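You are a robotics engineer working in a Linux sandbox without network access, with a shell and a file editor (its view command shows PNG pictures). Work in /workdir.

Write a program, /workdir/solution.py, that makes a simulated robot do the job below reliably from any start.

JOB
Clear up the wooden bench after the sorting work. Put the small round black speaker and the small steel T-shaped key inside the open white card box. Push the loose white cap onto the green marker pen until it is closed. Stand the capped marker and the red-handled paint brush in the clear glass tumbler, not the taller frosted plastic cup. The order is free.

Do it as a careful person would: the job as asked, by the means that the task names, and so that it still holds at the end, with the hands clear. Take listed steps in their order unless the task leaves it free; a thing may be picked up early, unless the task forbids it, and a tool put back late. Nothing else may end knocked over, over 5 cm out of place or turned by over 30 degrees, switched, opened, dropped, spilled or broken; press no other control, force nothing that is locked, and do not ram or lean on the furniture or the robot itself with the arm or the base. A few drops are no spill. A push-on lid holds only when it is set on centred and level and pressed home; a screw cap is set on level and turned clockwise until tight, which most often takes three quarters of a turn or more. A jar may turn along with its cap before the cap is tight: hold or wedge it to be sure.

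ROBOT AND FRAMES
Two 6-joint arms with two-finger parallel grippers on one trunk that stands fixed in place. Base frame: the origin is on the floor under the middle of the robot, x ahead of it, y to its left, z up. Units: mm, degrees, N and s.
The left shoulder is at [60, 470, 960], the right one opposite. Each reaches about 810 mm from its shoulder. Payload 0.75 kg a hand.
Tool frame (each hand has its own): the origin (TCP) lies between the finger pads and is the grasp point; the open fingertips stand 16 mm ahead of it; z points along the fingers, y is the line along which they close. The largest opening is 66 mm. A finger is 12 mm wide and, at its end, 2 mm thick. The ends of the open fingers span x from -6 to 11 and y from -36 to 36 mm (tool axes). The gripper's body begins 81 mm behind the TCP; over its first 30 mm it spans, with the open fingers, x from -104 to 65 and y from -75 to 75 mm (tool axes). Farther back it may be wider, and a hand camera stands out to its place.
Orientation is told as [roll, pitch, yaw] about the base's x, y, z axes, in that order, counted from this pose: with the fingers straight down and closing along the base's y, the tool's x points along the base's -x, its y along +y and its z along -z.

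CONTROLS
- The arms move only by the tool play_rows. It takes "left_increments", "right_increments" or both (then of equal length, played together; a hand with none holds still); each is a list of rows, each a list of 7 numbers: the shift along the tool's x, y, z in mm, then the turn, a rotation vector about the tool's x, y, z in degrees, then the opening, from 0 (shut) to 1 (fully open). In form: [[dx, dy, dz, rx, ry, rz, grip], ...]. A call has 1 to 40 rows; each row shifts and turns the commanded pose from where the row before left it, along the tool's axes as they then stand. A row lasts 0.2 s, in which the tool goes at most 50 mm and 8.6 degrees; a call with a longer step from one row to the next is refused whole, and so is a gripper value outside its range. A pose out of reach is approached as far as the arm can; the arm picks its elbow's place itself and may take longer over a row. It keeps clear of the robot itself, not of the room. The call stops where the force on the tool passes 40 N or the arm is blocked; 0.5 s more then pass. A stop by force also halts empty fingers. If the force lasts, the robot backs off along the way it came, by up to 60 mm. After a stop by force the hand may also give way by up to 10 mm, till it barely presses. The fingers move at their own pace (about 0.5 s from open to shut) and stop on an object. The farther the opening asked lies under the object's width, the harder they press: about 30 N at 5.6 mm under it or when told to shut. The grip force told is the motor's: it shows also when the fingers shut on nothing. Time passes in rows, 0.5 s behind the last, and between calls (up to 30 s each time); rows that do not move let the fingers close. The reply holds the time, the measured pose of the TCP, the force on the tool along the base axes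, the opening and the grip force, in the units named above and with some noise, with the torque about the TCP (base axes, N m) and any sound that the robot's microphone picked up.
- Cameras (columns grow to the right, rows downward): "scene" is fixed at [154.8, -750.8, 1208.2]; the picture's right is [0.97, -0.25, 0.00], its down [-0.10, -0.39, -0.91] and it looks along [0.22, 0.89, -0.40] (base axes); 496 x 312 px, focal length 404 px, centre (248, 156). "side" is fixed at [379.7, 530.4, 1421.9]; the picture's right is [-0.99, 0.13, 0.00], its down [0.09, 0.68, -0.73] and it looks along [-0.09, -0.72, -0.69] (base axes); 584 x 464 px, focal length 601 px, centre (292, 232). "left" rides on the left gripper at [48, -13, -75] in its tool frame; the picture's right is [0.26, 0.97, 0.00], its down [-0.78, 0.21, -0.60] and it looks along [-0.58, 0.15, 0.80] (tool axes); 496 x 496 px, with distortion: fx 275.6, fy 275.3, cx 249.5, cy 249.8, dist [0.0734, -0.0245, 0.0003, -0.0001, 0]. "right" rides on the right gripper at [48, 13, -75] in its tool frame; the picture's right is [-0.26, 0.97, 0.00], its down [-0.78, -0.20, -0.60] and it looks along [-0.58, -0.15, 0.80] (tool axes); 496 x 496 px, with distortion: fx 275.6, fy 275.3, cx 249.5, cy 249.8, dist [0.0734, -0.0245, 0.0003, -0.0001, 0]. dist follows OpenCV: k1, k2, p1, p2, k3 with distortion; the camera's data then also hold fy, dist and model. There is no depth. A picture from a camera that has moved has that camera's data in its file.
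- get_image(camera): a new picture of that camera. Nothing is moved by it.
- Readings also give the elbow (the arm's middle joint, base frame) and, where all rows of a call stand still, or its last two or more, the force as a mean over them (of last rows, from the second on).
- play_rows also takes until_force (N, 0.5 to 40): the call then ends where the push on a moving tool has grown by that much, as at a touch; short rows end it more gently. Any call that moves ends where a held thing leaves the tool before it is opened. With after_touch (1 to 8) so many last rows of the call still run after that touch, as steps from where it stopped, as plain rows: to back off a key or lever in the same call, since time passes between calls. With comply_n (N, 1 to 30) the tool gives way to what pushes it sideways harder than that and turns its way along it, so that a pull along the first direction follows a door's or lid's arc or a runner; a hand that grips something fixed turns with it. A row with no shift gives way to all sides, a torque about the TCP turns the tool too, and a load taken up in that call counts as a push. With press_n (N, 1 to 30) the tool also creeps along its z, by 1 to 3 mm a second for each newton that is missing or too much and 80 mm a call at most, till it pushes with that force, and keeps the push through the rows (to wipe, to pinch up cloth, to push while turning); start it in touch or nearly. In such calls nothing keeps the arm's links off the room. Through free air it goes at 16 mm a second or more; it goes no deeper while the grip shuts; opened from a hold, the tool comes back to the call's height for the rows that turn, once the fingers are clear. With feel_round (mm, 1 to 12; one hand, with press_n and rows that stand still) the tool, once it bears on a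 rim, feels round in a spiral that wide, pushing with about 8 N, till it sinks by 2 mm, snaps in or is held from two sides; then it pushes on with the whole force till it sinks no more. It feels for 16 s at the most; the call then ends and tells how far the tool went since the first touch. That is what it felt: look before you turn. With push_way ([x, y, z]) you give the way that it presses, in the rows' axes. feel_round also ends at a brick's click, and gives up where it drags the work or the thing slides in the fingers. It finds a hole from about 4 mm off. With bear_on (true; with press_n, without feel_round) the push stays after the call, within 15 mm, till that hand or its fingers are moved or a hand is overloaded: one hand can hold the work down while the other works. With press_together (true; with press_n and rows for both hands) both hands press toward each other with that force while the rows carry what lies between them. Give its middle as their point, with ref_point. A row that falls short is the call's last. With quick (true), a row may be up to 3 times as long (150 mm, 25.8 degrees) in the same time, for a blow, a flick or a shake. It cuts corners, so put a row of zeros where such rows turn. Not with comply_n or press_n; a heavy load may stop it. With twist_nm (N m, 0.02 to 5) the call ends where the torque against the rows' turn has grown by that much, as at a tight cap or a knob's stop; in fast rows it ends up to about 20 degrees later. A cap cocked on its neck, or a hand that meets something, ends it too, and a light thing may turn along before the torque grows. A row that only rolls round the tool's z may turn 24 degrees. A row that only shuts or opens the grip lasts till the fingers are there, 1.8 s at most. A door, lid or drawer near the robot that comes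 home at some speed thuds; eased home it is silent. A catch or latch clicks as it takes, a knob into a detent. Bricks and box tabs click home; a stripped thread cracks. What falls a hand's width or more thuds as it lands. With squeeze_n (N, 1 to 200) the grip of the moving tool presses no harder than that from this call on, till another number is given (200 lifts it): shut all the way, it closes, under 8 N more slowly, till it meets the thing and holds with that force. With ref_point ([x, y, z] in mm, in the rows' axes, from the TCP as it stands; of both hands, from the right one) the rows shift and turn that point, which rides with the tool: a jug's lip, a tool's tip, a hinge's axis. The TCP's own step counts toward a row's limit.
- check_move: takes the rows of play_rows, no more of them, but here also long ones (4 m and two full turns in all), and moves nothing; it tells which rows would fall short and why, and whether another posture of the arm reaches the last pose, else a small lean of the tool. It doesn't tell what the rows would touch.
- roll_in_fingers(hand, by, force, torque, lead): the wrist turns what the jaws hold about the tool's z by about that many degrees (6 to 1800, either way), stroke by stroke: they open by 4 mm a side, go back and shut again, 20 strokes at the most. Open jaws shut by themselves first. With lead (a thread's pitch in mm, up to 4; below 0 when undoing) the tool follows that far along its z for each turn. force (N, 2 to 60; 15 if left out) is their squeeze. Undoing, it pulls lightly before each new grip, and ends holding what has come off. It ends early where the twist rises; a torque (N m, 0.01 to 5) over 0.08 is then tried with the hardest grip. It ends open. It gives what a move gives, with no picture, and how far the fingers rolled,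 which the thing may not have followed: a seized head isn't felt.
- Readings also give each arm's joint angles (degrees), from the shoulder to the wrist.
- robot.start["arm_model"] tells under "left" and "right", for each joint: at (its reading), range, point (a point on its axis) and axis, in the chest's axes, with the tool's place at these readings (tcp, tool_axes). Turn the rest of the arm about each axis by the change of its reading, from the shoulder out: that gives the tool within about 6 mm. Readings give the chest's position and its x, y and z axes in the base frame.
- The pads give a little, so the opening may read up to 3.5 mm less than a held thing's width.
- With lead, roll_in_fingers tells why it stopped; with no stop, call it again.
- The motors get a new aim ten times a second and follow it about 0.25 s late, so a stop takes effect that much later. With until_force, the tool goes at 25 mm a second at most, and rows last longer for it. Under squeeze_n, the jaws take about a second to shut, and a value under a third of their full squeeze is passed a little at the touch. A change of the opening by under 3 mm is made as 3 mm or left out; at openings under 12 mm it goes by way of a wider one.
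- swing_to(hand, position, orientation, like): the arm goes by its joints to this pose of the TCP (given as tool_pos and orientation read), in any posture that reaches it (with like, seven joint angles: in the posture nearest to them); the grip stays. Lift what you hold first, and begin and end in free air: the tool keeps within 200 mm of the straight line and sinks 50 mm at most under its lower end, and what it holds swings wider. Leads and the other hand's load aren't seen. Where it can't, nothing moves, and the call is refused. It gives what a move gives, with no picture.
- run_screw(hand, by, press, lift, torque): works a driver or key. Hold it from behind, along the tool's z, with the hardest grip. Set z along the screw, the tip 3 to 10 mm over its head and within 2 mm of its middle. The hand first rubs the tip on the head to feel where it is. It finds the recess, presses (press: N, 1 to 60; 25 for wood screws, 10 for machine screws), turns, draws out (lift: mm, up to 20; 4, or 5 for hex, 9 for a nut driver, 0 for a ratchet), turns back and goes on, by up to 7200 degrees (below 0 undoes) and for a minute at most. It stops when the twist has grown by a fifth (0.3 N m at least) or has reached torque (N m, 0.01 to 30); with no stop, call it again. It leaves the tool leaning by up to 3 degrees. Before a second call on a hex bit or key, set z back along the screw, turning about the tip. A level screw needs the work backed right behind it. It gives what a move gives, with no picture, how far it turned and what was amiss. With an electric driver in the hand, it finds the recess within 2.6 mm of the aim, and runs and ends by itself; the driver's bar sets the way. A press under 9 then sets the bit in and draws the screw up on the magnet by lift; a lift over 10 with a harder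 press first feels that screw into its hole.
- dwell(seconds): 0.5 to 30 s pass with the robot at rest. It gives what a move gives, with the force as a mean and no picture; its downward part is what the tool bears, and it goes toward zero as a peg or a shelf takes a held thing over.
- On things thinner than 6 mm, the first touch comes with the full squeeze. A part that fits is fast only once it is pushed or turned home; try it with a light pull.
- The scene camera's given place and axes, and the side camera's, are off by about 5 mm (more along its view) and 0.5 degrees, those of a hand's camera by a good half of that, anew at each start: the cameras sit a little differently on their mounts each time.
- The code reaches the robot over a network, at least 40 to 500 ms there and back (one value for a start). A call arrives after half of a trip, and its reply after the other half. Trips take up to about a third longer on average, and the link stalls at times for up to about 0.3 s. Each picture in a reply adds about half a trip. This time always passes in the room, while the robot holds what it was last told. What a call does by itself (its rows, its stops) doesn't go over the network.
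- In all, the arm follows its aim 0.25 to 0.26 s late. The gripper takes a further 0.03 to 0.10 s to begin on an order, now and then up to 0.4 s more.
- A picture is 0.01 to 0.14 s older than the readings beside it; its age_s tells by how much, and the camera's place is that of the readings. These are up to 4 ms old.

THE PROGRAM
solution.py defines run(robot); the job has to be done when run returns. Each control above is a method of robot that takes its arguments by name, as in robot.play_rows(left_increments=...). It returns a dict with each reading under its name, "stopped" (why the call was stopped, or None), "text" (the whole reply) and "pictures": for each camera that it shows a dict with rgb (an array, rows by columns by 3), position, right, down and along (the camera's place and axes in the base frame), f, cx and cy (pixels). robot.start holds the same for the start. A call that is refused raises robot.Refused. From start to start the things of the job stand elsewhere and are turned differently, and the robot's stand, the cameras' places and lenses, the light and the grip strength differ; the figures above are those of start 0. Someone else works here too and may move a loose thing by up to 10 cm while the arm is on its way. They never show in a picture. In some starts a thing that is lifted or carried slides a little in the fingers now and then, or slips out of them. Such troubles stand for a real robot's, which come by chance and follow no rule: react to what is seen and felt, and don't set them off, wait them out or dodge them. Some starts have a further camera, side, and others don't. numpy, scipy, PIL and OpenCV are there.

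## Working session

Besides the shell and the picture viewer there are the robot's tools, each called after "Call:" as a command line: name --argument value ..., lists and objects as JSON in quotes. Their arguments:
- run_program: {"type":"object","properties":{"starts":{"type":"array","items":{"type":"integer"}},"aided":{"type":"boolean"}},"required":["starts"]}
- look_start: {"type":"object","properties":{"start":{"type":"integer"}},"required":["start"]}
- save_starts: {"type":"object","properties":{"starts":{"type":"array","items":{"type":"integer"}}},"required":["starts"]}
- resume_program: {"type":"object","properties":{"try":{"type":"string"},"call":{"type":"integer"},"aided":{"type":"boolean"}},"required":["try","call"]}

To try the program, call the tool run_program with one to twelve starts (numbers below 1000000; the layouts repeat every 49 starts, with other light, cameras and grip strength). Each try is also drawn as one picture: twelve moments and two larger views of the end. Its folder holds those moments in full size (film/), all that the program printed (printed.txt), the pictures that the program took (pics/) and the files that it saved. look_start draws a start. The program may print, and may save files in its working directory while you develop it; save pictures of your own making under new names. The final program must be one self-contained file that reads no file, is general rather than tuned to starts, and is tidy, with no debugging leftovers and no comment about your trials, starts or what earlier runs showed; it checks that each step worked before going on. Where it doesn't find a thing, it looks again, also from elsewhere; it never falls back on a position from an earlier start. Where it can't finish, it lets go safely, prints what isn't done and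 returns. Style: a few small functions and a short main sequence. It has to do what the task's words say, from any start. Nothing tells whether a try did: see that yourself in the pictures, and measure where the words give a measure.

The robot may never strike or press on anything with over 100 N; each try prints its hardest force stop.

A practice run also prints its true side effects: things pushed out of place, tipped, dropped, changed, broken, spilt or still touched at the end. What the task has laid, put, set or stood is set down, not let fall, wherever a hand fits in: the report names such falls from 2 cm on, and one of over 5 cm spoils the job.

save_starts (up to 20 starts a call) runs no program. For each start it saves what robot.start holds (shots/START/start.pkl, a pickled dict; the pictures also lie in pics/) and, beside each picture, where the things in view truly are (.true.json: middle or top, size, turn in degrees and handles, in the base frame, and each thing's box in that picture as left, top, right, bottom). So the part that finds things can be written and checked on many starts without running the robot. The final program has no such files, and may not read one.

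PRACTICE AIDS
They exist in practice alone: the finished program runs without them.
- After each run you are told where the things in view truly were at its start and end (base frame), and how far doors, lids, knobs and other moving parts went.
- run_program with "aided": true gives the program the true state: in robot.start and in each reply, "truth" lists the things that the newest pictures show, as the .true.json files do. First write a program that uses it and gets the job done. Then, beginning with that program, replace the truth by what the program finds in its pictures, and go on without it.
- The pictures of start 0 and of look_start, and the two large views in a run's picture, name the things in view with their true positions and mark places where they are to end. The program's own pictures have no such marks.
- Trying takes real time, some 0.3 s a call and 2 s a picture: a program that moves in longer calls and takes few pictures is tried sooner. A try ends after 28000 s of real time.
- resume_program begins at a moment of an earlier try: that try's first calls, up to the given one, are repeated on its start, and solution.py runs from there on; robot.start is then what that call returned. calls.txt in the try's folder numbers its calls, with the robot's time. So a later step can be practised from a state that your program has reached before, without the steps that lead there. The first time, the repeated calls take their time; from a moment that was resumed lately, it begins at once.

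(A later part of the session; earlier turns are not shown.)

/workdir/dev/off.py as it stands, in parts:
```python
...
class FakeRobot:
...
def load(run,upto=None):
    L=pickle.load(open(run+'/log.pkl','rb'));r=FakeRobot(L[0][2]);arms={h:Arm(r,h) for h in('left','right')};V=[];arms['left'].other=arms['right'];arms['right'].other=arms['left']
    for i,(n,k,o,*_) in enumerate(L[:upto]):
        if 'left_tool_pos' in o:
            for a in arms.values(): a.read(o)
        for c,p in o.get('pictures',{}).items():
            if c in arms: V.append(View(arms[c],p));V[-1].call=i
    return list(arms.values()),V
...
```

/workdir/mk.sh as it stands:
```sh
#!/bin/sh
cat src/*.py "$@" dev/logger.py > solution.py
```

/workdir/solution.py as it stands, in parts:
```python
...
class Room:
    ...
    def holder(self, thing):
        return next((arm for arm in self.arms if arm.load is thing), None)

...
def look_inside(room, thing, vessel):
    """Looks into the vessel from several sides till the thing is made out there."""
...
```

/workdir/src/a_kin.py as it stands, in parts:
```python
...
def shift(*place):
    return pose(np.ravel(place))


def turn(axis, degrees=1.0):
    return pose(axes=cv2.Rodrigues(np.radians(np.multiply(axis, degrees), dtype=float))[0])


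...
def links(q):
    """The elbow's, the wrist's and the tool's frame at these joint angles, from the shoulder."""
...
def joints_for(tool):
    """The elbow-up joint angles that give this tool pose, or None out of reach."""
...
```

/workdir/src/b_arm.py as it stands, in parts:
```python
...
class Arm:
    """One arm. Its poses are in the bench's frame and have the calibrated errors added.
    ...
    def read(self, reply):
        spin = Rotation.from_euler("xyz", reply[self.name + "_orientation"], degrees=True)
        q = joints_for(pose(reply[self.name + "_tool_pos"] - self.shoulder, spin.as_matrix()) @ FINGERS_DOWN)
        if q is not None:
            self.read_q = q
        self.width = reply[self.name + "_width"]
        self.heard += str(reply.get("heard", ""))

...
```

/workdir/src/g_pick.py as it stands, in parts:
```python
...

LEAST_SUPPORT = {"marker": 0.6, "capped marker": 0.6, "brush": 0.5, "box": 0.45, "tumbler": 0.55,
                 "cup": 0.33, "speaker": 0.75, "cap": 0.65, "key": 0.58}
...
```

View /workdir/v/p.png

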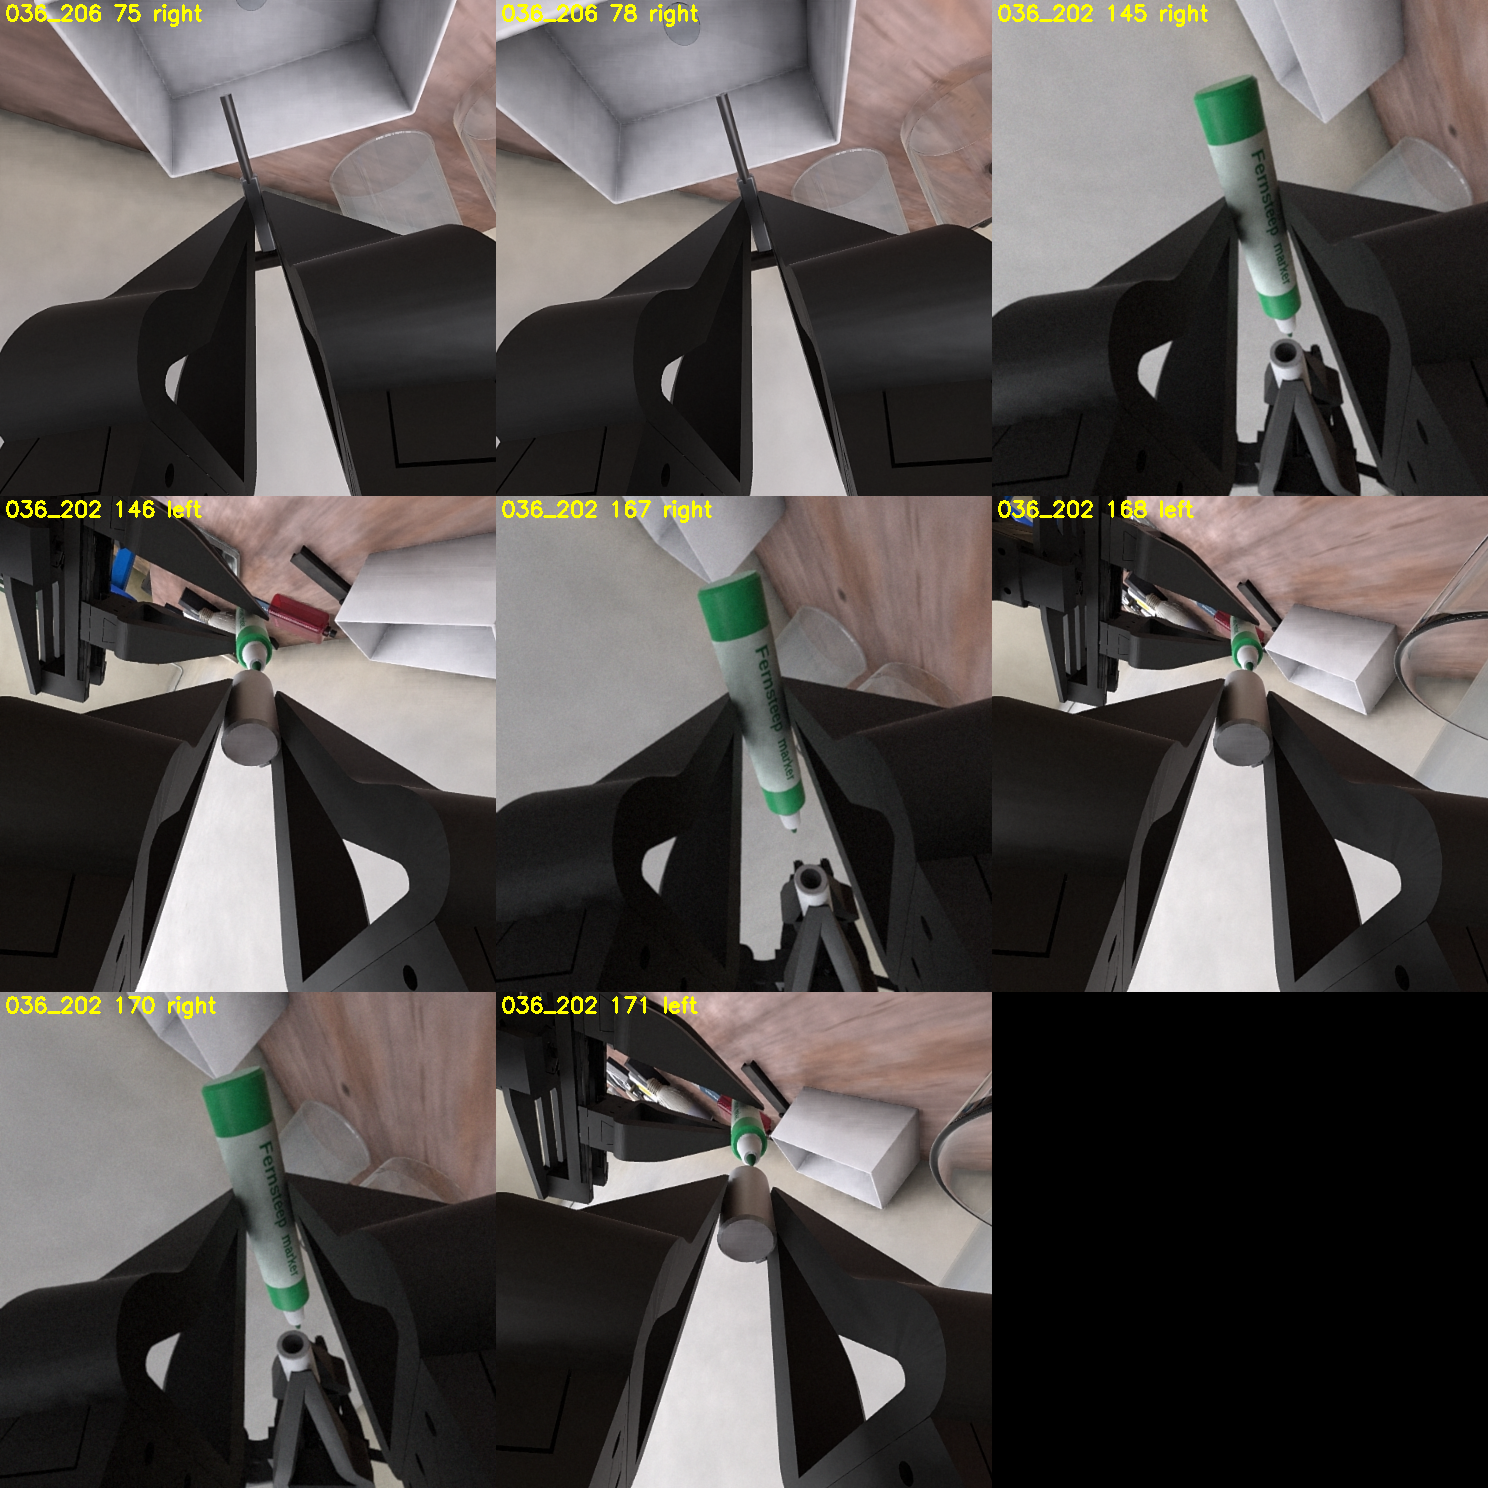

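Call:
run_program --starts '[199,201,190,195]'

```text
start 199: the program ran to its end; ended at 620 s after 215 calls; force stops 0; side effects: none; picture: runs/037_start199/film.png
truly, at the start (base frame, mm): small black speaker middle [435.0, -130.0, 742.0], turned 65.0 degrees; white card insert top [582.0, -36.0, 736.0], turned -100.0 degrees; small steel t key middle [412.0, -51.0, 738.0], turned -120.0 degrees; green marker middle [345.0, -25.0, 743.0], turned 0.0 degrees; glass tumbler middle [500.0, 130.0, 780.0], turned -90.0 degrees; narrow red paint brush middle [397.0, 93.0, 741.0], turned -90.0 degrees; marker cap middle [345.0, 102.0, 752.0], turned -90.0 degrees; frosted plastic cup middle [588.0, 110.0, 797.0], turned -90.0 degrees; black three-way socket wrench middle [515.0, 285.0, 742.0], turned -90.0 degrees; pale grey light switch middle [427.0, -302.0, 740.0], turned -73.0 degrees; black webbing strap middle [416.0, -338.0, 743.0], its own corners [[414.0, -465.0, 735.0], [406.0, -305.0, 747.0], [387.0, -282.0, 741.0], [384.0, -458.0, 735.0]], 88% lying open
truly, at the end (base frame, mm): small black speaker middle [593.0, 3.0, 749.0], turned -114.0 degrees; white card insert top [582.0, -34.0, 736.0], turned -99.0 degrees; small steel t key middle [596.0, -48.0, 742.0], turned 85.0 degrees; green marker middle [488.0, 151.0, 800.0], turned -176.0 degrees; glass tumbler middle [500.0, 130.0, 780.0], turned -90.0 degrees; narrow red paint brush middle [517.0, 118.0, 818.0], turned -19.0 degrees; black webbing strap middle [416.0, -338.0, 743.0], its own corners [[414.0, -465.0, 735.0], [406.0, -305.0, 747.0], [387.0, -282.0, 741.0], [384.0, -458.0, 735.0]], 88% lying open; marker cap middle [488.0, 151.0, 853.0], turned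 -28.0 degrees; pale grey light switch middle [427.0, -302.0, 740.0], turned -73.0 degrees; black power adapter middle [451.0, -539.0, 749.0], turned 176.0 degrees; black three-way socket wrench middle [515.0, 285.0, 742.0], turned -90.0 degrees; big led bulb middle [520.0, -483.0, 765.0], turned -76.0 degrees; blue bottle opener middle [546.0, -343.0, 736.0], turned -150.0 degrees; red perfume bottle middle [571.0, -271.0, 749.0], turned 35.0 degrees
truly, parts that move: perfume bottle sprayer slides from 0 (shut) to 2 (open) mm: -0 at the start, -0 to -0 on the way, -0 at the end

start 201: the program ran to its end; ended at 573 s after 207 calls; force stops 0; side effects: none; picture: runs/037_start201/film.png
truly, at the start (base frame, mm): small black speaker middle [366.0, -185.0, 742.0], turned 52.0 degrees; white card insert top [504.0, -86.0, 736.0], turned 115.0 degrees; small steel t key middle [395.0, -251.0, 738.0], turned 18.0 degrees; green marker middle [345.0, -75.0, 743.0], turned 0.0 degrees; glass tumbler middle [500.0, 80.0, 780.0], turned -90.0 degrees; narrow red paint brush middle [409.0, 105.0, 741.0], turned 97.0 degrees; marker cap middle [345.0, 52.0, 752.0], turned -90.0 degrees; white card insert middle [504.0, -86.0, 763.0], turned 115.0 degrees; pale grey light switch middle [427.0, -352.0, 740.0], turned -73.0 degrees; black webbing strap middle [416.0, -388.0, 743.0], its own corners [[414.0, -515.0, 735.0], [406.0, -355.0, 747.0], [387.0, -332.0, 741.0], [384.0, -508.0, 735.0]], 88% lying open; frosted plastic cup middle [588.0, 60.0, 797.0], turned -90.0 degrees; black trim bar middle [570.0, -220.0, 741.0], turned 0.0 degrees; red perfume bottle middle [571.0, -321.0, 749.0], turned 35.0 degrees; black three-way socket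 wrench middle [515.0, 235.0, 742.0], turned -90.0 degrees; perfume bottle sprayer middle [612.0, -292.0, 749.0], slid to -0.0 (shut 0.0, open 2.0); blue bottle opener middle [546.0, -393.0, 736.0], turned -150.0 degrees
truly, at the end (base frame, mm): small black speaker middle [504.0, -84.0, 748.0], turned 143.0 degrees; white card insert top [504.0, -86.0, 736.0], turned 115.0 degrees; small steel t key middle [517.0, -90.0, 742.0], turned 115.0 degrees; green marker middle [487.0, 97.0, 801.0], turned 131.0 degrees; glass tumbler middle [500.0, 80.0, 780.0], turned -90.0 degrees; narrow red paint brush middle [497.0, 54.0, 829.0], turned -94.0 degrees; black webbing strap middle [416.0, -388.0, 743.0], its own corners [[414.0, -515.0, 735.0], [406.0, -355.0, 747.0], [387.0, -332.0, 741.0], [384.0, -508.0, 735.0]], 88% lying open; pale grey light switch middle [427.0, -352.0, 740.0], turned -73.0 degrees; marker cap middle [482.0, 107.0, 852.0], turned 69.0 degrees; black power adapter middle [451.0, -589.0, 749.0], turned 176.0 degrees; black three-way socket wrench middle [515.0, 235.0, 742.0], turned -90.0 degrees; big led bulb middle [520.0, -533.0, 765.0], turned -76.0 degrees; blue bottle opener middle [546.0, -393.0, 736.0], turned -150.0 degrees; red perfume bottle middle [571.0, -321.0, 749.0], turned 35.0 degrees; blue plastic clip middle [474.0, -631.0, 744.0], turned -178.0 degrees
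truly, parts that move: perfume bottle sprayer slides from 0 (shut) to 2 (open) mm: -0 at the start, -0 to -0 on the way, -0 at the end

start 190: the program ran to its end; ended at 601 s after 209 calls; force stops 0; side effects: none; picture: runs/037_start190/film.png
truly, at the start (base frame, mm): small black speaker middle [390.0, -188.0, 742.0], turned -129.0 degrees; white card insert top [524.0, -64.0, 736.0], turned 146.0 degrees; small steel t key middle [403.0, -44.0, 738.0], turned -117.0 degrees; green marker middle [345.0, -25.0, 743.0], turned 0.0 degrees; glass tumbler middle [500.0, 130.0, 780.0], turned -90.0 degrees; narrow red paint brush middle [425.0, 170.0, 741.0], turned 110.0 degrees; marker cap middle [345.0, 102.0, 752.0], turned -90.0 degrees; white card insert middle [524.0, -64.0, 763.0], turned 146.0 degrees; pale grey light switch middle [427.0, -302.0, 740.0], turned -73.0 degrees; black webbing strap middle [416.0, -338.0, 743.0], its own corners [[414.0, -465.0, 735.0], [406.0, -305.0, 747.0], [387.0, -282.0, 741.0], [384.0, -458.0, 735.0]], 88% lying open; frosted plastic cup middle [588.0, 110.0, 797.0], turned -90.0 degrees; black trim bar middle [570.0, -170.0, 741.0], turned 0.0 degrees; red perfume bottle middle [571.0, -271.0, 749.0], turned 35.0 degrees; black three-way socket wrench middle [515.0, 285.0, 742.0], turned -90.0 degrees; perfume bottle sprayer middle [612.0, -242.0, 749.0], slid to -0.0 (shut 0.0, open 2.0); blue bottle opener middle [546.0, -343.0, 736.0], turned -150.0 degrees
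truly, at the end (base frame, mm): small black speaker middle [534.0, -56.0, 751.0], turned -31.0 degrees; white card insert top [524.0, -64.0, 736.0], turned 146.0 degrees; small steel t key middle [522.0, -49.0, 742.0], turned -38.0 degrees; green marker middle [498.0, 152.0, 801.0], turned 136.0 degrees; glass tumbler middle [500.0, 130.0, 780.0], turned -90.0 degrees; narrow red paint brush middle [496.0, 104.0, 828.0], turned -96.0 degrees; black webbing strap middle [416.0, -338.0, 743.0], its own corners [[414.0, -465.0, 735.0], [406.0, -305.0, 747.0], [387.0, -282.0, 741.0], [384.0, -458.0, 735.0]], 88% lying open; marker cap middle [496.0, 162.0, 852.0], turned 102.0 degrees; pale grey light switch middle [427.0, -302.0, 740.0], turned -73.0 degrees; black power adapter middle [451.0, -539.0, 749.0], turned 176.0 degrees; black three-way socket wrench middle [515.0, 285.0, 742.0], turned -90.0 degrees; big led bulb middle [520.0, -483.0, 765.0], turned -76.0 degrees; blue bottle opener middle [546.0, -343.0, 736.0], turned -150.0 degrees; round yellow sticker middle [468.0, -644.0, 762.0], its own corners [[455.0, -635.0, 762.0], [459.0, -657.0, 762.0], [485.0, -652.0, 762.0], [481.0, -630.0, 762.0]], 100% lying open; red perfume bottle middle [571.0, -271.0, 749.0], turned 35.0 degrees; white power adapter middle [468.0, -643.0, 748.0], turned -79.0 degrees
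truly, parts that move: perfume bottle sprayer slides from 0 (shut) to 2 (open) mm: -0 at the start, -0 to -0 on the way, -0 at the end

start 195: the program ran to its end; ended at 698 s after 209 calls; force stops 0; side effects: none; picture: runs/037_start195/film.png
truly, at the start (base frame, mm): small black speaker middle [365.0, -137.0, 742.0], turned -118.0 degrees; white card insert top [572.0, -63.0, 736.0], turned -135.0 degrees; small steel t key middle [454.0, -122.0, 738.0], turned 93.0 degrees; green marker middle [345.0, -25.0, 743.0], turned 0.0 degrees; glass tumbler middle [500.0, 130.0, 780.0], turned -90.0 degrees; narrow red paint brush middle [414.0, 127.0, 741.0], turned 88.0 degrees; marker cap middle [345.0, 102.0, 752.0], turned -90.0 degrees; pale grey light switch middle [427.0, -302.0, 740.0], turned -73.0 degrees; white card insert middle [572.0, -63.0, 763.0], turned -135.0 degrees; black webbing strap middle [416.0, -338.0, 743.0], its own corners [[414.0, -465.0, 735.0], [406.0, -305.0, 747.0], [387.0, -282.0, 741.0], [384.0, -458.0, 735.0]], 88% lying open; black trim bar middle [570.0, -170.0, 741.0], turned 0.0 degrees; red perfume bottle middle [571.0, -271.0, 749.0], turned 35.0 degrees; perfume bottle sprayer middle [612.0, -242.0, 749.0], slid to -0.0 (shut 0.0, open 2.0); frosted plastic cup middle [588.0, 110.0, 797.0], turned -90.0 degrees; blue bottle opener middle [546.0, -343.0, 736.0], turned -150.0 degrees
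truly, at the end (base frame, mm): small black speaker middle [599.0, -48.0, 746.0], turned -144.0 degrees; white card insert top [572.0, -63.0, 736.0], turned -135.0 degrees; small steel t key middle [564.0, -79.0, 742.0], turned 47.0 degrees; green marker middle [500.0, 149.0, 799.0], turned -4.0 degrees; glass tumbler middle [500.0, 130.0, 780.0], turned -90.0 degrees; narrow red paint brush middle [522.0, 131.0, 818.0], turned 9.0 degrees; black webbing strap middle [416.0, -338.0, 743.0], its own corners [[414.0, -465.0, 735.0], [406.0, -305.0, 747.0], [387.0, -282.0, 741.0], [384.0, -458.0, 735.0]], 88% lying open; pale grey light switch middle [427.0, -302.0, 740.0], turned -73.0 degrees; black power adapter middle [451.0, -539.0, 749.0], turned 176.0 degrees; marker cap middle [522.0, 158.0, 845.0], turned -81.0 degrees; big led bulb middle [520.0, -483.0, 765.0], turned -76.0 degrees; black three-way socket wrench middle [515.0, 285.0, 742.0], turned -90.0 degrees; blue plastic clip middle [474.0, -581.0, 744.0], turned -178.0 degrees; blue bottle opener middle [546.0, -343.0, 736.0], turned -150.0 degrees; red perfume bottle middle [571.0, -271.0, 749.0], turned 35.0 degrees; white power adapter middle [468.0, -643.0, 748.0], turned -79.0 degrees
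truly, parts that move: perfume bottle sprayer slides from 0 (shut) to 2 (open) mm: -0 at the start, -0 to -0 on the way, -0 at the end
```

```bash
cd /workdir && cat > dev/ask_early.py <<'EOF'

_stow=stow;_asked=set()
def stow(room,thing,vessel):
    if (id(room),thing.name) not in _asked:
        _asked.add((id(room),thing.name));keep=thing.pose;thing.pose=None
        try:
            if not room.holder(thing): look_inside(room,thing,vessel);print('early look for',thing.name,'->','WRONG YES' if thing.pose is not None else 'no')
        finally: thing.pose=keep
    _stow(room,thing,vessel)
EOF
./mk.sh dev/ask_early.py; tail -32 solution.py | head -14
```

```text
_stow=stow;_asked=set()
def stow(room,thing,vessel):
    if (id(room),thing.name) not in _asked:
        _asked.add((id(room),thing.name));keep=thing.pose;thing.pose=None
        try:
            if not room.holder(thing): look_inside(room,thing,vessel);print('early look for',thing.name,'->','WRONG YES' if thing.pose is not None else 'no')
        finally: thing.pose=keep
    _stow(room,thing,vessel)
import pickle as _pk
class _Log:
    def __init__(s,r): s._r=r;s.start=r.start;s.Refused=r.Refused;s.L=[('start',{},r.start)]
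    def __getattr__(s,n):
        f=getattr(s._r,n)
```

Call:
run_program --starts '[214,215,216,217,218,219]'

```text
start 214: the program ran to its end; ended at 905 s after 265 calls; force stops 2, the hardest at 40 N; side effects: none; picture: runs/038_start214/film.png
truly, at the start (base frame, mm): small black speaker middle [284.0, -402.0, 742.0], turned -6.0 degrees; white card insert top [413.0, -465.0, 736.0], turned -113.0 degrees; small steel t key middle [250.0, -478.0, 738.0], turned -121.0 degrees; green marker middle [262.0, -297.0, 743.0], turned -45.0 degrees; glass tumbler middle [481.0, -297.0, 780.0], turned -135.0 degrees; narrow red paint brush middle [437.0, -140.0, 741.0], turned 47.0 degrees; marker cap middle [352.0, -207.0, 752.0], turned -135.0 degrees; frosted plastic cup middle [529.0, -373.0, 797.0], turned -135.0 degrees; white card insert middle [413.0, -465.0, 763.0], turned -113.0 degrees; black trim bar middle [318.0, -559.0, 741.0], turned -45.0 degrees; black three-way socket wrench middle [601.0, -198.0, 742.0], turned -135.0 degrees
truly, at the end (base frame, mm): small black speaker middle [403.0, -467.0, 751.0], turned -135.0 degrees; white card insert top [413.0, -465.0, 736.0], turned -113.0 degrees; small steel t key middle [422.0, -453.0, 742.0], turned -103.0 degrees; green marker middle [458.0, -288.0, 801.0], turned 38.0 degrees; glass tumbler middle [481.0, -297.0, 780.0], turned -135.0 degrees; narrow red paint brush middle [504.0, -302.0, 819.0], turned 4.0 degrees; marker cap middle [459.0, -285.0, 853.0], turned -130.0 degrees; white card insert middle [413.0, -465.0, 763.0], turned -113.0 degrees; frosted plastic cup middle [529.0, -373.0, 797.0], turned -135.0 degrees; black trim bar middle [318.0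, -559.0, 741.0], turned -45.0 degrees; pale grey light switch middle [124.0, -551.0, 740.0], turned -118.0 degrees; red perfume bottle middle [247.0, -631.0, 749.0], turned -9.0 degrees; perfume bottle sprayer middle [297.0, -639.0, 749.0], slid to -0.0 (shut 0.0, open 2.0); blue bottle opener middle [179.0, -663.0, 736.0], turned 165.0 degrees
truly, parts that move: perfume bottle sprayer slides from 0 (shut) to 2 (open) mm: -0 at the start, -0 to -0 on the way, -0 at the end
Trouble: the right arm was stopped on its way: None
early look for key -> no
early look for speaker -> no
early look for brush -> no

start 215: the program ran to its end; ended at 645 s after 236 calls; force stops 0; side effects: none; picture: runs/038_start215/film.png
truly, at the start (base frame, mm): small black speaker middle [358.0, -152.0, 742.0], turned 52.0 degrees; small steel t key middle [441.0, -88.0, 738.0], turned 61.0 degrees; green marker middle [345.0, -25.0, 743.0], turned 0.0 degrees; glass tumbler middle [484.0, 114.0, 780.0], turned -107.0 degrees; narrow red paint brush middle [373.0, 252.0, 741.0], turned 112.0 degrees; marker cap middle [345.0, 102.0, 752.0], turned -90.0 degrees; frosted plastic cup middle [588.0, 110.0, 797.0], turned -90.0 degrees; black three-way socket wrench middle [515.0, 285.0, 742.0], turned -90.0 degrees; white card insert middle [549.0, -44.0, 763.0], turned 100.0 degrees; pale grey light switch middle [427.0, -302.0, 740.0], turned -73.0 degrees; black trim bar middle [570.0, -170.0, 741.0], turned 0.0 degrees; black webbing strap middle [416.0, -338.0, 743.0], its own corners [[414.0, -466.0, 735.0], [406.0, -305.0, 747.0], [387.0, -282.0, 741.0], [384.0, -459.0, 735.0]], 88% lying open; red perfume bottle middle [571.0, -271.0, 749.0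], turned 35.0 degrees; perfume bottle sprayer middle [612.0, -242.0, 749.0], slid to -0.0 (shut 0.0, open 2.0); blue bottle opener middle [545.0, -343.0, 736.0], turned -150.0 degrees
truly, at the end (base frame, mm): small black speaker middle [549.0, -28.0, 746.0], turned 25.0 degrees; white card insert top [549.0, -44.0, 736.0], turned 100.0 degrees; small steel t key middle [569.0, -29.0, 742.0], turned 116.0 degrees; green marker middle [467.0, 125.0, 799.0], turned 59.0 degrees; glass tumbler middle [484.0, 114.0, 780.0], turned -107.0 degrees; narrow red paint brush middle [501.0, 131.0, 818.0], turned 58.0 degrees; black webbing strap middle [416.0, -338.0, 743.0], its own corners [[414.0, -466.0, 735.0], [406.0, -305.0, 747.0], [387.0, -282.0, 741.0], [384.0, -459.0, 735.0]], 88% lying open; marker cap middle [469.0, 146.0, 847.0], turned 64.0 degrees; pale grey light switch middle [427.0, -302.0, 740.0], turned -73.0 degrees; black power adapter middle [451.0, -539.0, 749.0], turned 176.0 degrees; black three-way socket wrench middle [515.0, 285.0, 742.0], turned -90.0 degrees; big led bulb middle [520.0, -483.0, 765.0], turned -76.0 degrees; blue plastic clip middle [473.0, -581.0, 744.0], turned -178.0 degrees; blue bottle opener middle [545.0, -343.0, 736.0], turned -150.0 degrees; round yellow sticker middle [468.0, -644.0, 762.0], its own corners [[455.0, -635.0, 762.0], [459.0, -657.0, 762.0], [485.0, -652.0, 762.0], [480.0, -630.0, 762.0]], 100% lying open; red perfume bottle middle [571.0, -271.0, 749.0], turned 35.0 degrees
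truly, parts that move: perfume bottle sprayer slides from 0 (shut) to 2 (open) mm: -0 at the start, -0 to -0 on the way, -0 at the end
early look for key -> no
early look for speaker -> no
early look for brush -> no

start 216: the program ran to its end; ended at 739 s after 240 calls; force stops 0; side effects: none; picture: runs/038_start216/film.png
truly, at the start (base frame, mm): small black speaker middle [413.0, -138.0, 742.0], turned -113.0 degrees; small steel t key middle [493.0, -105.0, 738.0], turned 8.0 degrees; green marker middle [395.0, 25.0, 743.0], turned 0.0 degrees; glass tumbler middle [550.0, 180.0, 780.0], turned -90.0 degrees; narrow red paint brush middle [475.0, 219.0, 741.0], turned 110.0 degrees; marker cap middle [395.0, 152.0, 752.0], turned -90.0 degrees; pale grey light switch middle [477.0, -252.0, 740.0], turned -73.0 degrees; black webbing strap middle [466.0, -288.0, 743.0], its own corners [[464.0, -416.0, 735.0], [456.0, -255.0, 747.0], [437.0, -232.0, 741.0], [434.0, -409.0, 735.0]], 88% lying open; white card insert middle [505.0, 13.0, 763.0], turned -148.0 degrees; frosted plastic cup middle [638.0, 160.0, 797.0], turned -90.0 degrees; black three-way socket wrench middle [565.0, 335.0, 742.0], turned -90.0 degrees; black trim bar middle [620.0, -120.0, 741.0], turned 0.0 degrees; red perfume bottle middle [621.0, -221.0, 749.0], turned 35.0 degrees; blue bottle opener middle [595.0, -293.0, 736.0], turned -150.0 degrees; perfume bottle sprayer middle [662.0, -192.0, 749.0], slid to -0.0 (shut 0.0, open 2.0)
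truly, at the end (base frame, mm): small black speaker middle [524.0, 39.0, 749.0], turned 57.0 degrees; white card insert top [503.0, 11.0, 736.0], turned -149.0 degrees; small steel t key middle [492.0, 9.0, 742.0], turned 22.0 degrees; green marker middle [531.0, 198.0, 801.0], turned -85.0 degrees; glass tumbler middle [550.0, 180.0, 780.0], turned -90.0 degrees; narrow red paint brush middle [561.0, 159.0, 818.0], turned -76.0 degrees; marker cap middle [525.0, 197.0, 853.0], turned -36.0 degrees; black webbing strap middle [466.0, -288.0, 743.0], its own corners [[464.0, -416.0, 735.0], [456.0, -255.0, 747.0], [437.0, -232.0, 741.0], [434.0, -409.0, 735.0]], 88% lying open; black power adapter middle [501.0, -489.0, 749.0], turned 176.0 degrees; pale grey light switch middle [477.0, -252.0, 740.0], turned -73.0 degrees; blue plastic clip middle [523.0, -531.0, 744.0], turned -178.0 degrees; black three-way socket wrench middle [565.0, 335.0, 742.0], turned -90.0 degrees; big led bulb middle [570.0, -433.0, 765.0], turned -76.0 degrees; round yellow sticker middle [518.0, -594.0, 762.0], its own corners [[505.0, -585.0, 762.0], [509.0, -607.0, 762.0], [535.0, -602.0, 762.0], [530.0, -580.0, 762.0]], 100% lying open; white power adapter middle [518.0, -593.0, 748.0], turned -79.0 degrees
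truly, parts that move: perfume bottle sprayer slides from 0 (shut) to 2 (open) mm: -0 at the start, -0 to -0 on the way, -0 at the end
early look for key -> no
early look for speaker -> no
early look for brush -> no

start 217: the program ran to its end; ended at 731 s after 238 calls; force stops 0; side effects: none; picture: runs/038_start217/film.png
truly, at the start (base frame, mm): small black speaker middle [421.0, -194.0, 742.0], turned -177.0 degrees; white card insert top [604.0, -145.0, 736.0], turned 92.0 degrees; small steel t key middle [445.0, -293.0, 738.0], turned -135.0 degrees; green marker middle [345.0, -125.0, 743.0], turned 0.0 degrees; glass tumbler middle [500.0, 30.0, 780.0], turned -90.0 degrees; narrow red paint brush middle [425.0, 70.0, 741.0], turned 110.0 degrees; marker cap middle [345.0, 2.0, 752.0], turned -90.0 degrees; pale grey light switch middle [427.0, -402.0, 740.0], turned -73.0 degrees; black webbing strap middle [416.0, -438.0, 743.0], its own corners [[414.0, -565.0, 735.0], [406.0, -405.0, 747.0], [387.0, -382.0, 741.0], [384.0, -558.0, 735.0]], 88% lying open; red perfume bottle middle [571.0, -371.0, 749.0], turned 35.0 degrees; black trim bar middle [570.0, -270.0, 741.0], turned 0.0 degrees; blue bottle opener middle [546.0, -443.0, 736.0], turned -150.0 degrees; perfume bottle sprayer middle [612.0, -342.0, 749.0], slid to -0.0 (shut 0.0, open 2.0); frosted plastic cup middle [588.0, 10.0, 797.0], turned -90.0 degrees; black three-way socket wrench middle [515.0, 185.0, 742.0], turned -90.0 degrees; white card insert middle [604.0, -145.0, 763.0], turned 92.0 degrees
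truly, at the end (base frame, mm): small black speaker middle [607.0, -161.0, 746.0], turned 105.0 degrees; white card insert top [604.0, -145.0, 736.0], turned 92.0 degrees; small steel t key middle [622.0, -139.0, 742.0], turned 97.0 degrees; green marker middle [493.0, 52.0, 801.0], turned 148.0 degrees; glass tumbler middle [500.0, 30.0, 780.0], turned -90.0 degrees; narrow red paint brush middle [522.0, 29.0, 818.0], turned 2.0 degrees; black webbing strap middle [416.0, -438.0, 743.0], its own corners [[414.0, -565.0, 735.0], [406.0, -405.0, 747.0], [387.0, -382.0, 741.0], [384.0, -558.0, 735.0]], 88% lying open; pale grey light switch middle [427.0, -402.0, 740.0], turned -73.0 degrees; red perfume bottle middle [571.0, -371.0, 749.0], turned 35.0 degrees; blue bottle opener middle [546.0, -443.0, 736.0], turned -150.0 degrees; big led bulb middle [520.0, -583.0, 765.0], turned -76.0 degrees; marker cap middle [494.0, 62.0, 852.0], turned -151.0 degrees; black three-way socket wrench middle [515.0, 185.0, 742.0], turned -90.0 degrees; black power adapter middle [451.0, -639.0, 749.0], turned 176.0 degrees; black trim bar middle [570.0, -270.0, 741.0], turned 0.0 degrees; perfume bottle sprayer middle [612.0, -342.0, 749.0], slid to -0.0 (shut 0.0, open 2.0)
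truly, parts that move: perfume bottle sprayer slides from 0 (shut) to 2 (open) mm: -0 at the start, -0 to -0 on the way, -0 at the end
early look for key -> no
early look for speaker -> no
early look for brush -> no

start 218: the program ran to its end; ended at 753 s after 240 calls; force stops 0; side effects: none; picture: runs/038_start218/film.png
truly, at the start (base frame, mm): small black speaker middle [361.0, -197.0, 742.0], turned 67.0 degrees; small steel t key middle [433.0, -138.0, 738.0], turned -85.0 degrees; green marker middle [345.0, -25.0, 743.0], turned 0.0 degrees; glass tumbler middle [500.0, 130.0, 780.0], turned -90.0 degrees; narrow red paint brush middle [387.0, 142.0, 741.0], turned 91.0 degrees; marker cap middle [345.0, 102.0, 752.0], turned -90.0 degrees; white card insert middle [486.0, -14.0, 763.0], turned 75.0 degrees; pale grey light switch middle [427.0, -302.0, 740.0], turned -73.0 degrees; frosted plastic cup middle [588.0, 110.0, 797.0], turned -90.0 degrees; black webbing strap middle [416.0, -338.0, 743.0], its own corners [[414.0, -466.0, 735.0], [406.0, -305.0, 747.0], [387.0, -282.0, 741.0], [384.0, -459.0, 735.0]], 88% lying open; black three-way socket wrench middle [515.0, 285.0, 742.0], turned -90.0 degrees; black trim bar middle [570.0, -170.0, 741.0], turned 0.0 degrees; red perfume bottle middle [571.0, -271.0, 749.0], turned 35.0 degrees; perfume bottle sprayer middle [612.0, -242.0, 749.0], slid to -0.0 (shut 0.0, open 2.0); blue bottle opener middle [545.0, -343.0, 736.0], turned -150.0 degrees
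truly, at the end (base frame, mm): small black speaker middle [496.0, 8.0, 750.0], turned -66.0 degrees; white card insert top [486.0, -14.0, 736.0], turned 75.0 degrees; small steel t key middle [493.0, -33.0, 742.0], turned 76.0 degrees; green marker middle [474.0, 132.0, 801.0], turned 29.0 degrees; glass tumbler middle [500.0, 130.0, 780.0], turned -90.0 degrees; narrow red paint brush middle [516.0, 147.0, 826.0], turned 26.0 degrees; black webbing strap middle [416.0, -338.0, 743.0], its own corners [[414.0, -466.0, 735.0], [406.0, -305.0, 747.0], [387.0, -282.0, 741.0], [384.0, -459.0, 735.0]], 88% lying open; pale grey light switch middle [427.0, -302.0, 740.0], turned -73.0 degrees; marker cap middle [470.0, 138.0, 853.0], turned 14.0 degrees; black power adapter middle [451.0, -539.0, 749.0], turned 176.0 degrees; black three-way socket wrench middle [515.0, 285.0, 742.0], turned -90.0 degrees; big led bulb middle [520.0, -483.0, 765.0], turned -76.0 degrees; blue plastic clip middle [473.0, -581.0, 744.0], turned -178.0 degrees; blue bottle opener middle [545.0, -343.0, 736.0], turned -150.0 degrees; red perfume bottle middle [571.0, -271.0, 749.0], turned 35.0 degrees; round yellow sticker middle [468.0, -644.0, 762.0], its own corners [[455.0, -635.0, 762.0], [459.0, -657.0, 762.0], [485.0, -652.0, 762.0], [480.0, -630.0, 762.0]], 100% lying open
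truly, parts that move: perfume bottle sprayer slides from 0 (shut) to 2 (open) mm: -0 at the start, -0 to -0 on the way, -0 at the end
early look for key -> no
early look for speaker -> no
early look for brush -> no

start 219: the program ran to its end; ended at 842 s after 272 calls; force stops 0; side effects: none; picture: runs/038_start219/film.png
truly, at the start (base frame, mm): small black speaker middle [384.0, -137.0, 742.0], turned -73.0 degrees; white card insert top [556.0, -54.0, 736.0], turned -64.0 degrees; small steel t key middle [457.0, -89.0, 738.0], turned -105.0 degrees; green marker middle [345.0, -25.0, 743.0], turned 0.0 degrees; glass tumbler middle [500.0, 130.0, 780.0], turned -90.0 degrees; narrow red paint brush middle [413.0, 61.0, 741.0], turned 83.0 degrees; marker cap middle [345.0, 102.0, 752.0], turned -90.0 degrees; pale grey light switch middle [427.0, -302.0, 740.0], turned -73.0 degrees; frosted plastic cup middle [588.0, 110.0, 797.0], turned -90.0 degrees; black webbing strap middle [416.0, -338.0, 743.0], its own corners [[414.0, -466.0, 735.0], [406.0, -305.0, 747.0], [387.0, -282.0, 741.0], [384.0, -459.0, 735.0]], 88% lying open; black three-way socket wrench middle [515.0, 285.0, 742.0], turned -90.0 degrees; black trim bar middle [570.0, -170.0, 741.0], turned 0.0 degrees; white card insert middle [556.0, -54.0, 763.0], turned -64.0 degrees; red perfume bottle middle [571.0, -271.0, 749.0], turned 35.0 degrees; perfume bottle sprayer middle [612.0, -242.0, 749.0], slid to -0.0 (shut 0.0, open 2.0); blue bottle opener middle [545.0, -343.0, 736.0], turned -150.0 degrees
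truly, at the end (base frame, mm): small black speaker middle [564.0, -38.0, 751.0], turned -20.0 degrees; small steel t key middle [575.0, -49.0, 742.0], turned 124.0 degrees; green marker middle [500.0, 152.0, 801.0], turned 115.0 degrees; glass tumbler middle [500.0, 130.0, 780.0], turned -90.0 degrees; narrow red paint brush middle [523.0, 123.0, 818.0], turned -8.0 degrees; black webbing strap middle [416.0, -338.0, 743.0], its own corners [[414.0, -466.0, 735.0], [406.0, -305.0, 747.0], [387.0, -282.0, 741.0], [384.0, -459.0, 735.0]], 88% lying open; pale grey light switch middle [427.0, -302.0, 740.0], turned -73.0 degrees; marker cap middle [510.0, 162.0, 851.0], turned -161.0 degrees; black power adapter middle [451.0, -539.0, 749.0], turned 176.0 degrees; black three-way socket wrench middle [515.0, 285.0, 742.0], turned -90.0 degrees; big led bulb middle [520.0, -483.0, 765.0], turned -76.0 degrees; blue bottle opener middle [545.0, -343.0, 736.0], turned -150.0 degrees; red perfume bottle middle [571.0, -271.0, 749.0], turned 35.0 degrees; white power adapter middle [468.0, -643.0, 748.0], turned -79.0 degrees
truly, parts that move: perfume bottle sprayer slides from 0 (shut) to 2 (open) mm: -0 at the start, -0 to -0 on the way, -0 at the end
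early look for key -> no
Trouble: the fingers missed the key
Trouble: the key was not where it had been seen
early look for speaker -> no
early look for brush -> no
```

```bash
cd /workdir && export OMP_NUM_THREADS=1 && for d in runs/038_start*; do echo "${d##*start}: $(grep -h 'inside\|swung' $d/notes.txt | sed 's/\[[^]]*\]$//' | cut -d' ' -f3- | tr '\n' '|' | sed 's/  */ /g;s/capped marker/m/g;s/speaker/s/g;s/brush \[[^]]*\]/b/g;s/key/k/g')"; done; grep -v "see it" runs/038_start214/notes.txt | grep -B6 -A6 TROUBLE | cut -c1-200; python3 - <<'EOF'
import pickle,numpy as np
L=pickle.load(open('runs/038_start214/log.pkl','rb'))
S=[i for i,(n,k,o) in enumerate(L) if o.get('stopped')]
print(S)
for i in sorted({j for s in S for j in range(s-2,s+3)}):
    n,k,o=L[i]
    if 'right_tool_pos' in o:
        h=list(k)[0].split('_')[0] if n=='play_rows' else 'right'
        print(i,n,h,len(list(k.values())[0]),o[h+'_tool_pos'],o[h+'_wrist_force'],o[h+'_joint angles'],o.get('heard'),o['stopped'])
EOF
```

```text
214: k 0.22 |k 0.12 |k 0.18 |k 0.55 |k 0.16 |k 0.89 |s 0.42 |s 0.38 |s 0.42 |s 0.41 |s 0.49 |s 0.86 |m [0.25 0.43] 0.93 |b 0.0 |b 0.0 |b 0.0 |b 0.0 |b 0.8 |
215: k 0.05 |k 0.12 |k 0.54 |k 0.05 |k 0.16 |k 0.88 |s 0.42 |s 0.32 |s 0.35 |s 0.36 |s 0.3 |s 0.9 |m [0.25 0.5 ] 0.84 |b 0.0 |b 0.0 |b 0.0 |b 0.0 |b 0.45 |
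216: k 0.32 |k 0.07 |k 0.35 |k 0.12 |k 0.11 |k 0.75 |s 0.15 |s 0.44 |s 0.51 |s 0.47 |s 0.45 |s 0.91 |m [0.35 0.38] 0.83 |b 0.0 |b 0.0 |b 0.0 |b 0.12 |b 0.72 |
217: k 0.08 |k 0.12 |k 0.05 |k 0.17 |k 0.16 |k 0.83 |s 0.46 |s 0.38 |s 0.33 |s 0.34 |s 0.31 |s 0.98 |m [0.25 0.31] 0.92 |b 0.0 |b 0.0 |b 0.0 |b 0.0 |b 0.78 |
218: k 0.08 |k 0.1 |k 0.51 |k 0.07 |k 0.09 |k 0.85 |s 0.39 |s 0.32 |s 0.47 |s 0.44 |s 0.47 |s 0.86 |m [0.34 0.54] 0.96 |b 0.0 |b 0.0 |b 0.0 |b 0.0 |b 0.64 |
219: k 0.09 |k 0.08 |k 0.24 |k 0.23 |k 0.07 |k 0.84 |s 0.37 |s 0.42 |s 0.37 |s 0.38 |s 0.42 |s 0.91 |m [0.38 0.46] 0.96 |b 0.0 |b 0.0 |b 0.0 |b 0.0 |b 0.69 |
51 TROUBLE the right arm was stopped on its way: None
86 id marker [0.51, 0.28]
86 id brush [0.65]
86 id box [0.16]
86 id tumbler [0.58]
86 id cup [0.04]
86 id speaker [0.71]
[204, 205]
202 play_rows left 5 [450.3, -109.3, 870.4] [-0.8, 9.6, -9.4] [59.7, 54.0, 0.0, 49.6, -21.8, 37.6, 8.2] None None
203 play_rows left 5 [450.4, -109.3, 870.6] [0.3, 5.9, -10.6] [59.7, 54.0, 0.0, 49.6, -21.7, 37.5, 8.2] None None
204 play_rows left 5 [450.1, -109.3, 871.9] [-0.9, 0.2, -0.6] [59.7, 54.0, 0.0, 49.2, -21.5, 37.9, 8.0] None stopped in row 3 (left hand): the force on the tool passed its limit at 40 N (the readings are from after the stop); the commanded pose is now the measured one
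205 play_rows left 5 [451.3, -109.3, 874.4] [0.9, -1.8, 0.6] [59.8, 54.0, 0.0, 48.8, -21.9, 38.4, 7.9] snap stopped in row 4 (left hand): the force on the tool passed its limit at 40 N (the readings are from after the stop); the commanded pose is now the measured one
206 play_rows left 7 [451.3, -109.3, 874.5] [0.4, -1.9, 0.8] [59.8, 54.0, 0.0, 48.8, -21.9, 38.4, 7.9] None None
207 play_rows left 5 [451.0, -109.3, 874.1] [4.5, -9.3, 0.6] [59.7, 54.0, 0.0, 48.8, -21.7, 38.4, 7.8] None None
```

```bash
cd /workdir && export OMP_NUM_THREADS=1 && python3 - <<'EOF'
exec(open('dev/off.py').read())
L=pickle.load(open('runs/038_start214/log.pkl','rb'))
for i in range(46,56):
    n,k,o=L[i]
    if n=='play_rows':
        h=list(k)[0].split('_')[0]
        print(i,h,len(list(k.values())[0]),o['clock'],o[h+'_tool_pos'],o[h+'_orientation'],o[h+'_wrist_force'],o[h+'_joint angles'],o.get('heard'),o['stopped'])
print(L[51][2]['text'][:900])
r=FakeRobot(L[0][2]);a=Arm(r,'right')
for n,k,o in L[:51]:
    if 'right_tool_pos' in o: a.read(o)
T=links(a.read_q)[2]
for row in L[51][1]['right_increments']:
    T=T@shift(row[:3])@turn(row[3:6]);print((T[:3,3]+a.shoulder).round(),joints_for(T).round())
EOF
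cat runs/0[23]*/printed.txt | grep -c "on its way: None"; grep -l "on its way: None" runs/0[23]*/printed.txt
```

```text
46 left 19 170.8 [256.3, -57.7, 989.5] [29.1, -30.1, -133.4] [8.0, -18.3, 0.5] [64.9, 18.4, 0.0, 88.2, 22.6, 36.6, -74.3] None None
48 left 37 179.9 [282.2, 383.5, 1060.3] [-2.0, 2.0, 3.8] [11.6, -5.4, 4.6] [19.1, -22.2, 0.0, 112.3, 2.7, 91.0, 22.9] None None
49 right 32 187.4 [-119.9, -124.3, 1034.4] [-13.3, 34.4, 46.6] [5.1, -15.0, -4.6] [106.8, 24.3, 0.0, 68.4, 23.8, 115.8, 61.0] None None
51 right 28 192.2 [-130.0, -153.7, 1010.4] [18.8, 30.1, 114.9] [-7.0, 20.5, 2.8] [111.7, 21.5, 0.0, 76.8, 18.5, 111.6, 4.2] None None
52 right 32 199.5 [286.4, -377.5, 1057.7] [3.4, 2.7, 0.9] [11.3, 6.0, 6.4] [18.9, -20.7, 0.0, 111.6, 4.1, 90.6, 18.0] None None
53 left 22 209.3 [461.0, 48.2, 940.4] [-29.3, -21.4, -46.3] [-14.6, 11.3, -0.7] [35.8, 38.3, 0.0, 62.5, 35.5, 68.3, -26.5] None None
55 left 24 215.8 [425.7, 15.6, 1024.2] [33.4, -25.2, -150.2] [11.0, -9.9, -1.3] [41.0, 28.2, 0.0, 65.8, 35.4, 62.9, -111.6] None None
clock: 192.2
left_tool_pos: [280.9, 384.4, 1059.9]
left_orientation: [-1.9, 2.1, 3.9]
left_wrist_force: [6.2, -2.9, 0.5]
left_torque: [-0.12, -0.15, -0.03]
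left_width: 66.1
left_gripper_force: 0.1
left_joint angles: [18.9, -22.4, 0.0, 112.5, 2.6, 91.1, 22.9]
left_elbow: [4.1, 489.1, 1260.0]
right_tool_pos: [-130.0, -153.7, 1010.4]
right_orientation: [18.8, 30.1, 114.9]
right_wrist_force: [-7.0, 20.5, 2.8]
right_torque: [-0.31, 0.01, 0.02]
right_width: 66.1
right_gripper_force: 0.0
right_joint angles: [111.7, 21.5, 0.0, 76.8, 18.5, 111.6, 4.2]
right_elbow: [-1.1, -316.0, 1217.0]
right hand out of reach, approached as far as the arm can: row 15 (row 15: the arm would meet the robot's body; short by 4.0 mm and 5.0 degrees)
right joints allow a turn about the tool's z of: [170.0, 0.0]
chest position: [-0.1, -0.0, 960.0]
chest axes: [[1.0, 0.0, 0.0], [0.0, 1.0, 0.0], [0.0, 0.0, 1.0]]
[-119. -128. 1043.] [107.  22.  69.  24. 115.  60.]
[-119. -128. 1043.] [107.  22.  69.  23. 115.  59.]
[-119. -129. 1042.] [107.  22.  70.  23. 115.  58.]
[-120. -130. 1041.] [107.  22.  70.  23. 115.  55.]
[-121. -132. 1040.] [108.  22.  71.  23. 115.  52.]
[-121. -134. 1038.] [108.  22.  71.  22. 114.  48.]
[-122. -136. 1036.] [108.  21.  72.  22. 114.  44.]
[-123. -139. 1034.] [109.  21.  73.  22. 114.  39.]
[-124. -141. 1032.] [109.  21.  73.  21. 113.  34.]
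[-125. -144. 1030.] [110.  21.  74.  21. 113.  29.]
[-125. -148. 1028.] [110.  20.  75.  20. 112.  23.]
[-126. -151. 1025.] [111.  20.  76.  20. 112.  17.]
[-127. -154. 1023.] [111.  19.  77.  19. 111.  11.]
[-127. -158. 1020.] [112.  19.  78.  18. 111.   5.]
[-128. -161. 1017.] [112.  19.  79.  18. 110.  -2.]
[-128. -164. 1015.] [113.  18.  80.  17. 110.  -8.]
[-129. -168. 1013.] [113.  18.  81.  17. 110. -13.]
[-129. -171. 1010.] [114.  18.  82.  16. 109. -19.]
[-129. -174. 1008.] [114.  17.  83.  16. 109. -24.]
[-129. -176. 1006.] [115.  17.  83.  15. 108. -29.]
[-129. -179. 1005.] [115.  17.  84.  15. 108. -33.]
[-129. -181. 1003.] [115.  17.  85.  15. 108. -37.]
[-129. -183. 1002.] [115.  16.  85.  14. 107. -40.]
[-129. -184. 1001.] [116.  16.  85.  14. 107. -42.]
[-129. -185. 1000.] [116.  16.  86.  14. 107. -44.]
[-129. -186. 1000.] [116.  16.  86.  14. 107. -45.]
[-129. -186. 1000.] [116.  16.  86.  14. 107. -45.]
[-129. -186. 1000.] [116.  16.  86.  14. 107. -45.]
2
runs/033_start165/printed.txt
runs/038_start214/printed.txt
```

```bash
cd /workdir && export OMP_NUM_THREADS=1 && python3 - <<'EOF'
import pickle,glob,numpy as np
for run in sorted(glob.glob('runs/03[3468]_*')):
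    L=pickle.load(open(run+'/log.pkl','rb'))
    q=[(o[h+'_joint angles'][0],o[h+'_tool_pos'][0]) for n,k,o in L if n=='play_rows' for h in('left','right') if h+'_increments' in k]
    q=np.array(q)
    if q[:,0].max()>80 or q[:,0].min()<-45 or q[:,1].min()<150: print(run,q[:,0].min(),np.sort(q[:,0])[-5:],np.sort(q[:,1])[:5])
EOF
```

```text
runs/033_start165 -96.9 [74.  78.3 81.1 82.8 85. ] [ 71.8  74.3 114.7 114.8 124.5]
runs/033_start166 -4.3 [70.3 74.3 77.3 78.4 81.5] [236.6 251.9 267.2 269.3 282.3]
runs/033_start168 7.0 [76.4 79.3 80.8 81.7 86.5] [200.1 262.7 278.2 279.  282.6]
runs/033_start172 -0.9 [76.2 76.6 80.7 80.8 81.1] [241.5 250.5 266.2 274.2 279. ]
runs/033_start173 -0.5 [71.8 75.3 75.7 76.6 80.4] [251.1 267.7 279.  281.4 282.1]
runs/033_start174 -1.9 [70.6 75.9 76.7 76.7 82.1] [250.7 266.  277.8 280.3 281.6]
runs/033_start175 -2.2 [71.2 72.2 77.4 78.4 81.4] [235.7 251.3 262.2 267.6 270.5]
runs/033_start177 -2.9 [64.4 67.9 77.4 78.4 81.6] [235.5 251.4 267.8 270.8 281.5]
runs/034_start178 0.0 [70.6 77.4 78.4 81.6 87. ] [235.  242.2 251.4 267.7 270.2]
runs/034_start181 -0.1 [72.3 74.2 75.7 76.3 83.9] [240.2 242.1 281.1 282.5 282.9]
runs/034_start182 3.0 [73.  74.9 75.6 76.8 81.3] [250.8 267.  279.1 280.6 280.6]
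runs/034_start185 3.3 [73.3 74.  77.5 78.4 81.6] [235.5 251.1 267.2 269.  287.5]
runs/034_start187 -7.0 [70.6 74.6 77.4 78.7 81.4] [236.9 250.7 266.  268.5 280.1]
runs/034_start188 2.4 [70.8 72.9 74.1 78.5 81.5] [236.1 266.8 270.1 272.1 289.2]
runs/036_start202 -3.1 [72.6 72.8 77.4 78.6 81.5] [236.3 251.1 266.4 269.4 289.1]
runs/036_start204 -2.6 [70.3 70.6 76.  76.4 81. ] [251.  266.  266.6 278.4 283. ]
runs/036_start205 5.3 [69.  74.6 75.1 75.4 80.6] [280.6 284.1 287.5 287.5 288.4]
runs/036_start207 -4.2 [68.9 68.9 75.4 77.  82.1] [213.2 284.3 285.2 288.7 289.7]
runs/036_start209 -1.5 [69.9 74.1 74.1 78.6 81.4] [236.7 266.3 269.6 271.3 287.2]
runs/036_start211 -5.3 [70.5 75.7 76.4 76.4 80.2] [250.7 268.3 279.  282.4 285.2]
runs/036_start212 -6.8 [76.5 80.2 86.8 88.6 88.6] [214.7 235.7 235.9 244.  250.8]
runs/036_start213 -16.1 [69.6 69.7 77.3 78.4 81.6] [235.8 251.3 267.1 270.  286.3]
runs/038_start214 -25.8 [111.3 111.6 111.7 112.7 112.7] [-130.  -119.9  -37.6  -37.5  -25.9]
runs/038_start216 -6.2 [71.  77.3 78.4 78.6 81.4] [235.9 251.4 266.9 269.7 286.3]
runs/038_start217 3.3 [76.9 76.9 77.5 78.5 81.5] [236.1 250.8 267.3 270.2 289. ]
runs/038_start218 -2.7 [77.6 78.5 78.6 79.3 81.6] [235.9 250.2 266.7 270.2 274.7]
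runs/038_start219 -3.2 [75.9 75.9 77.1 78.5 81.7] [235.3 252.7 267.3 270.4 286.4]
```

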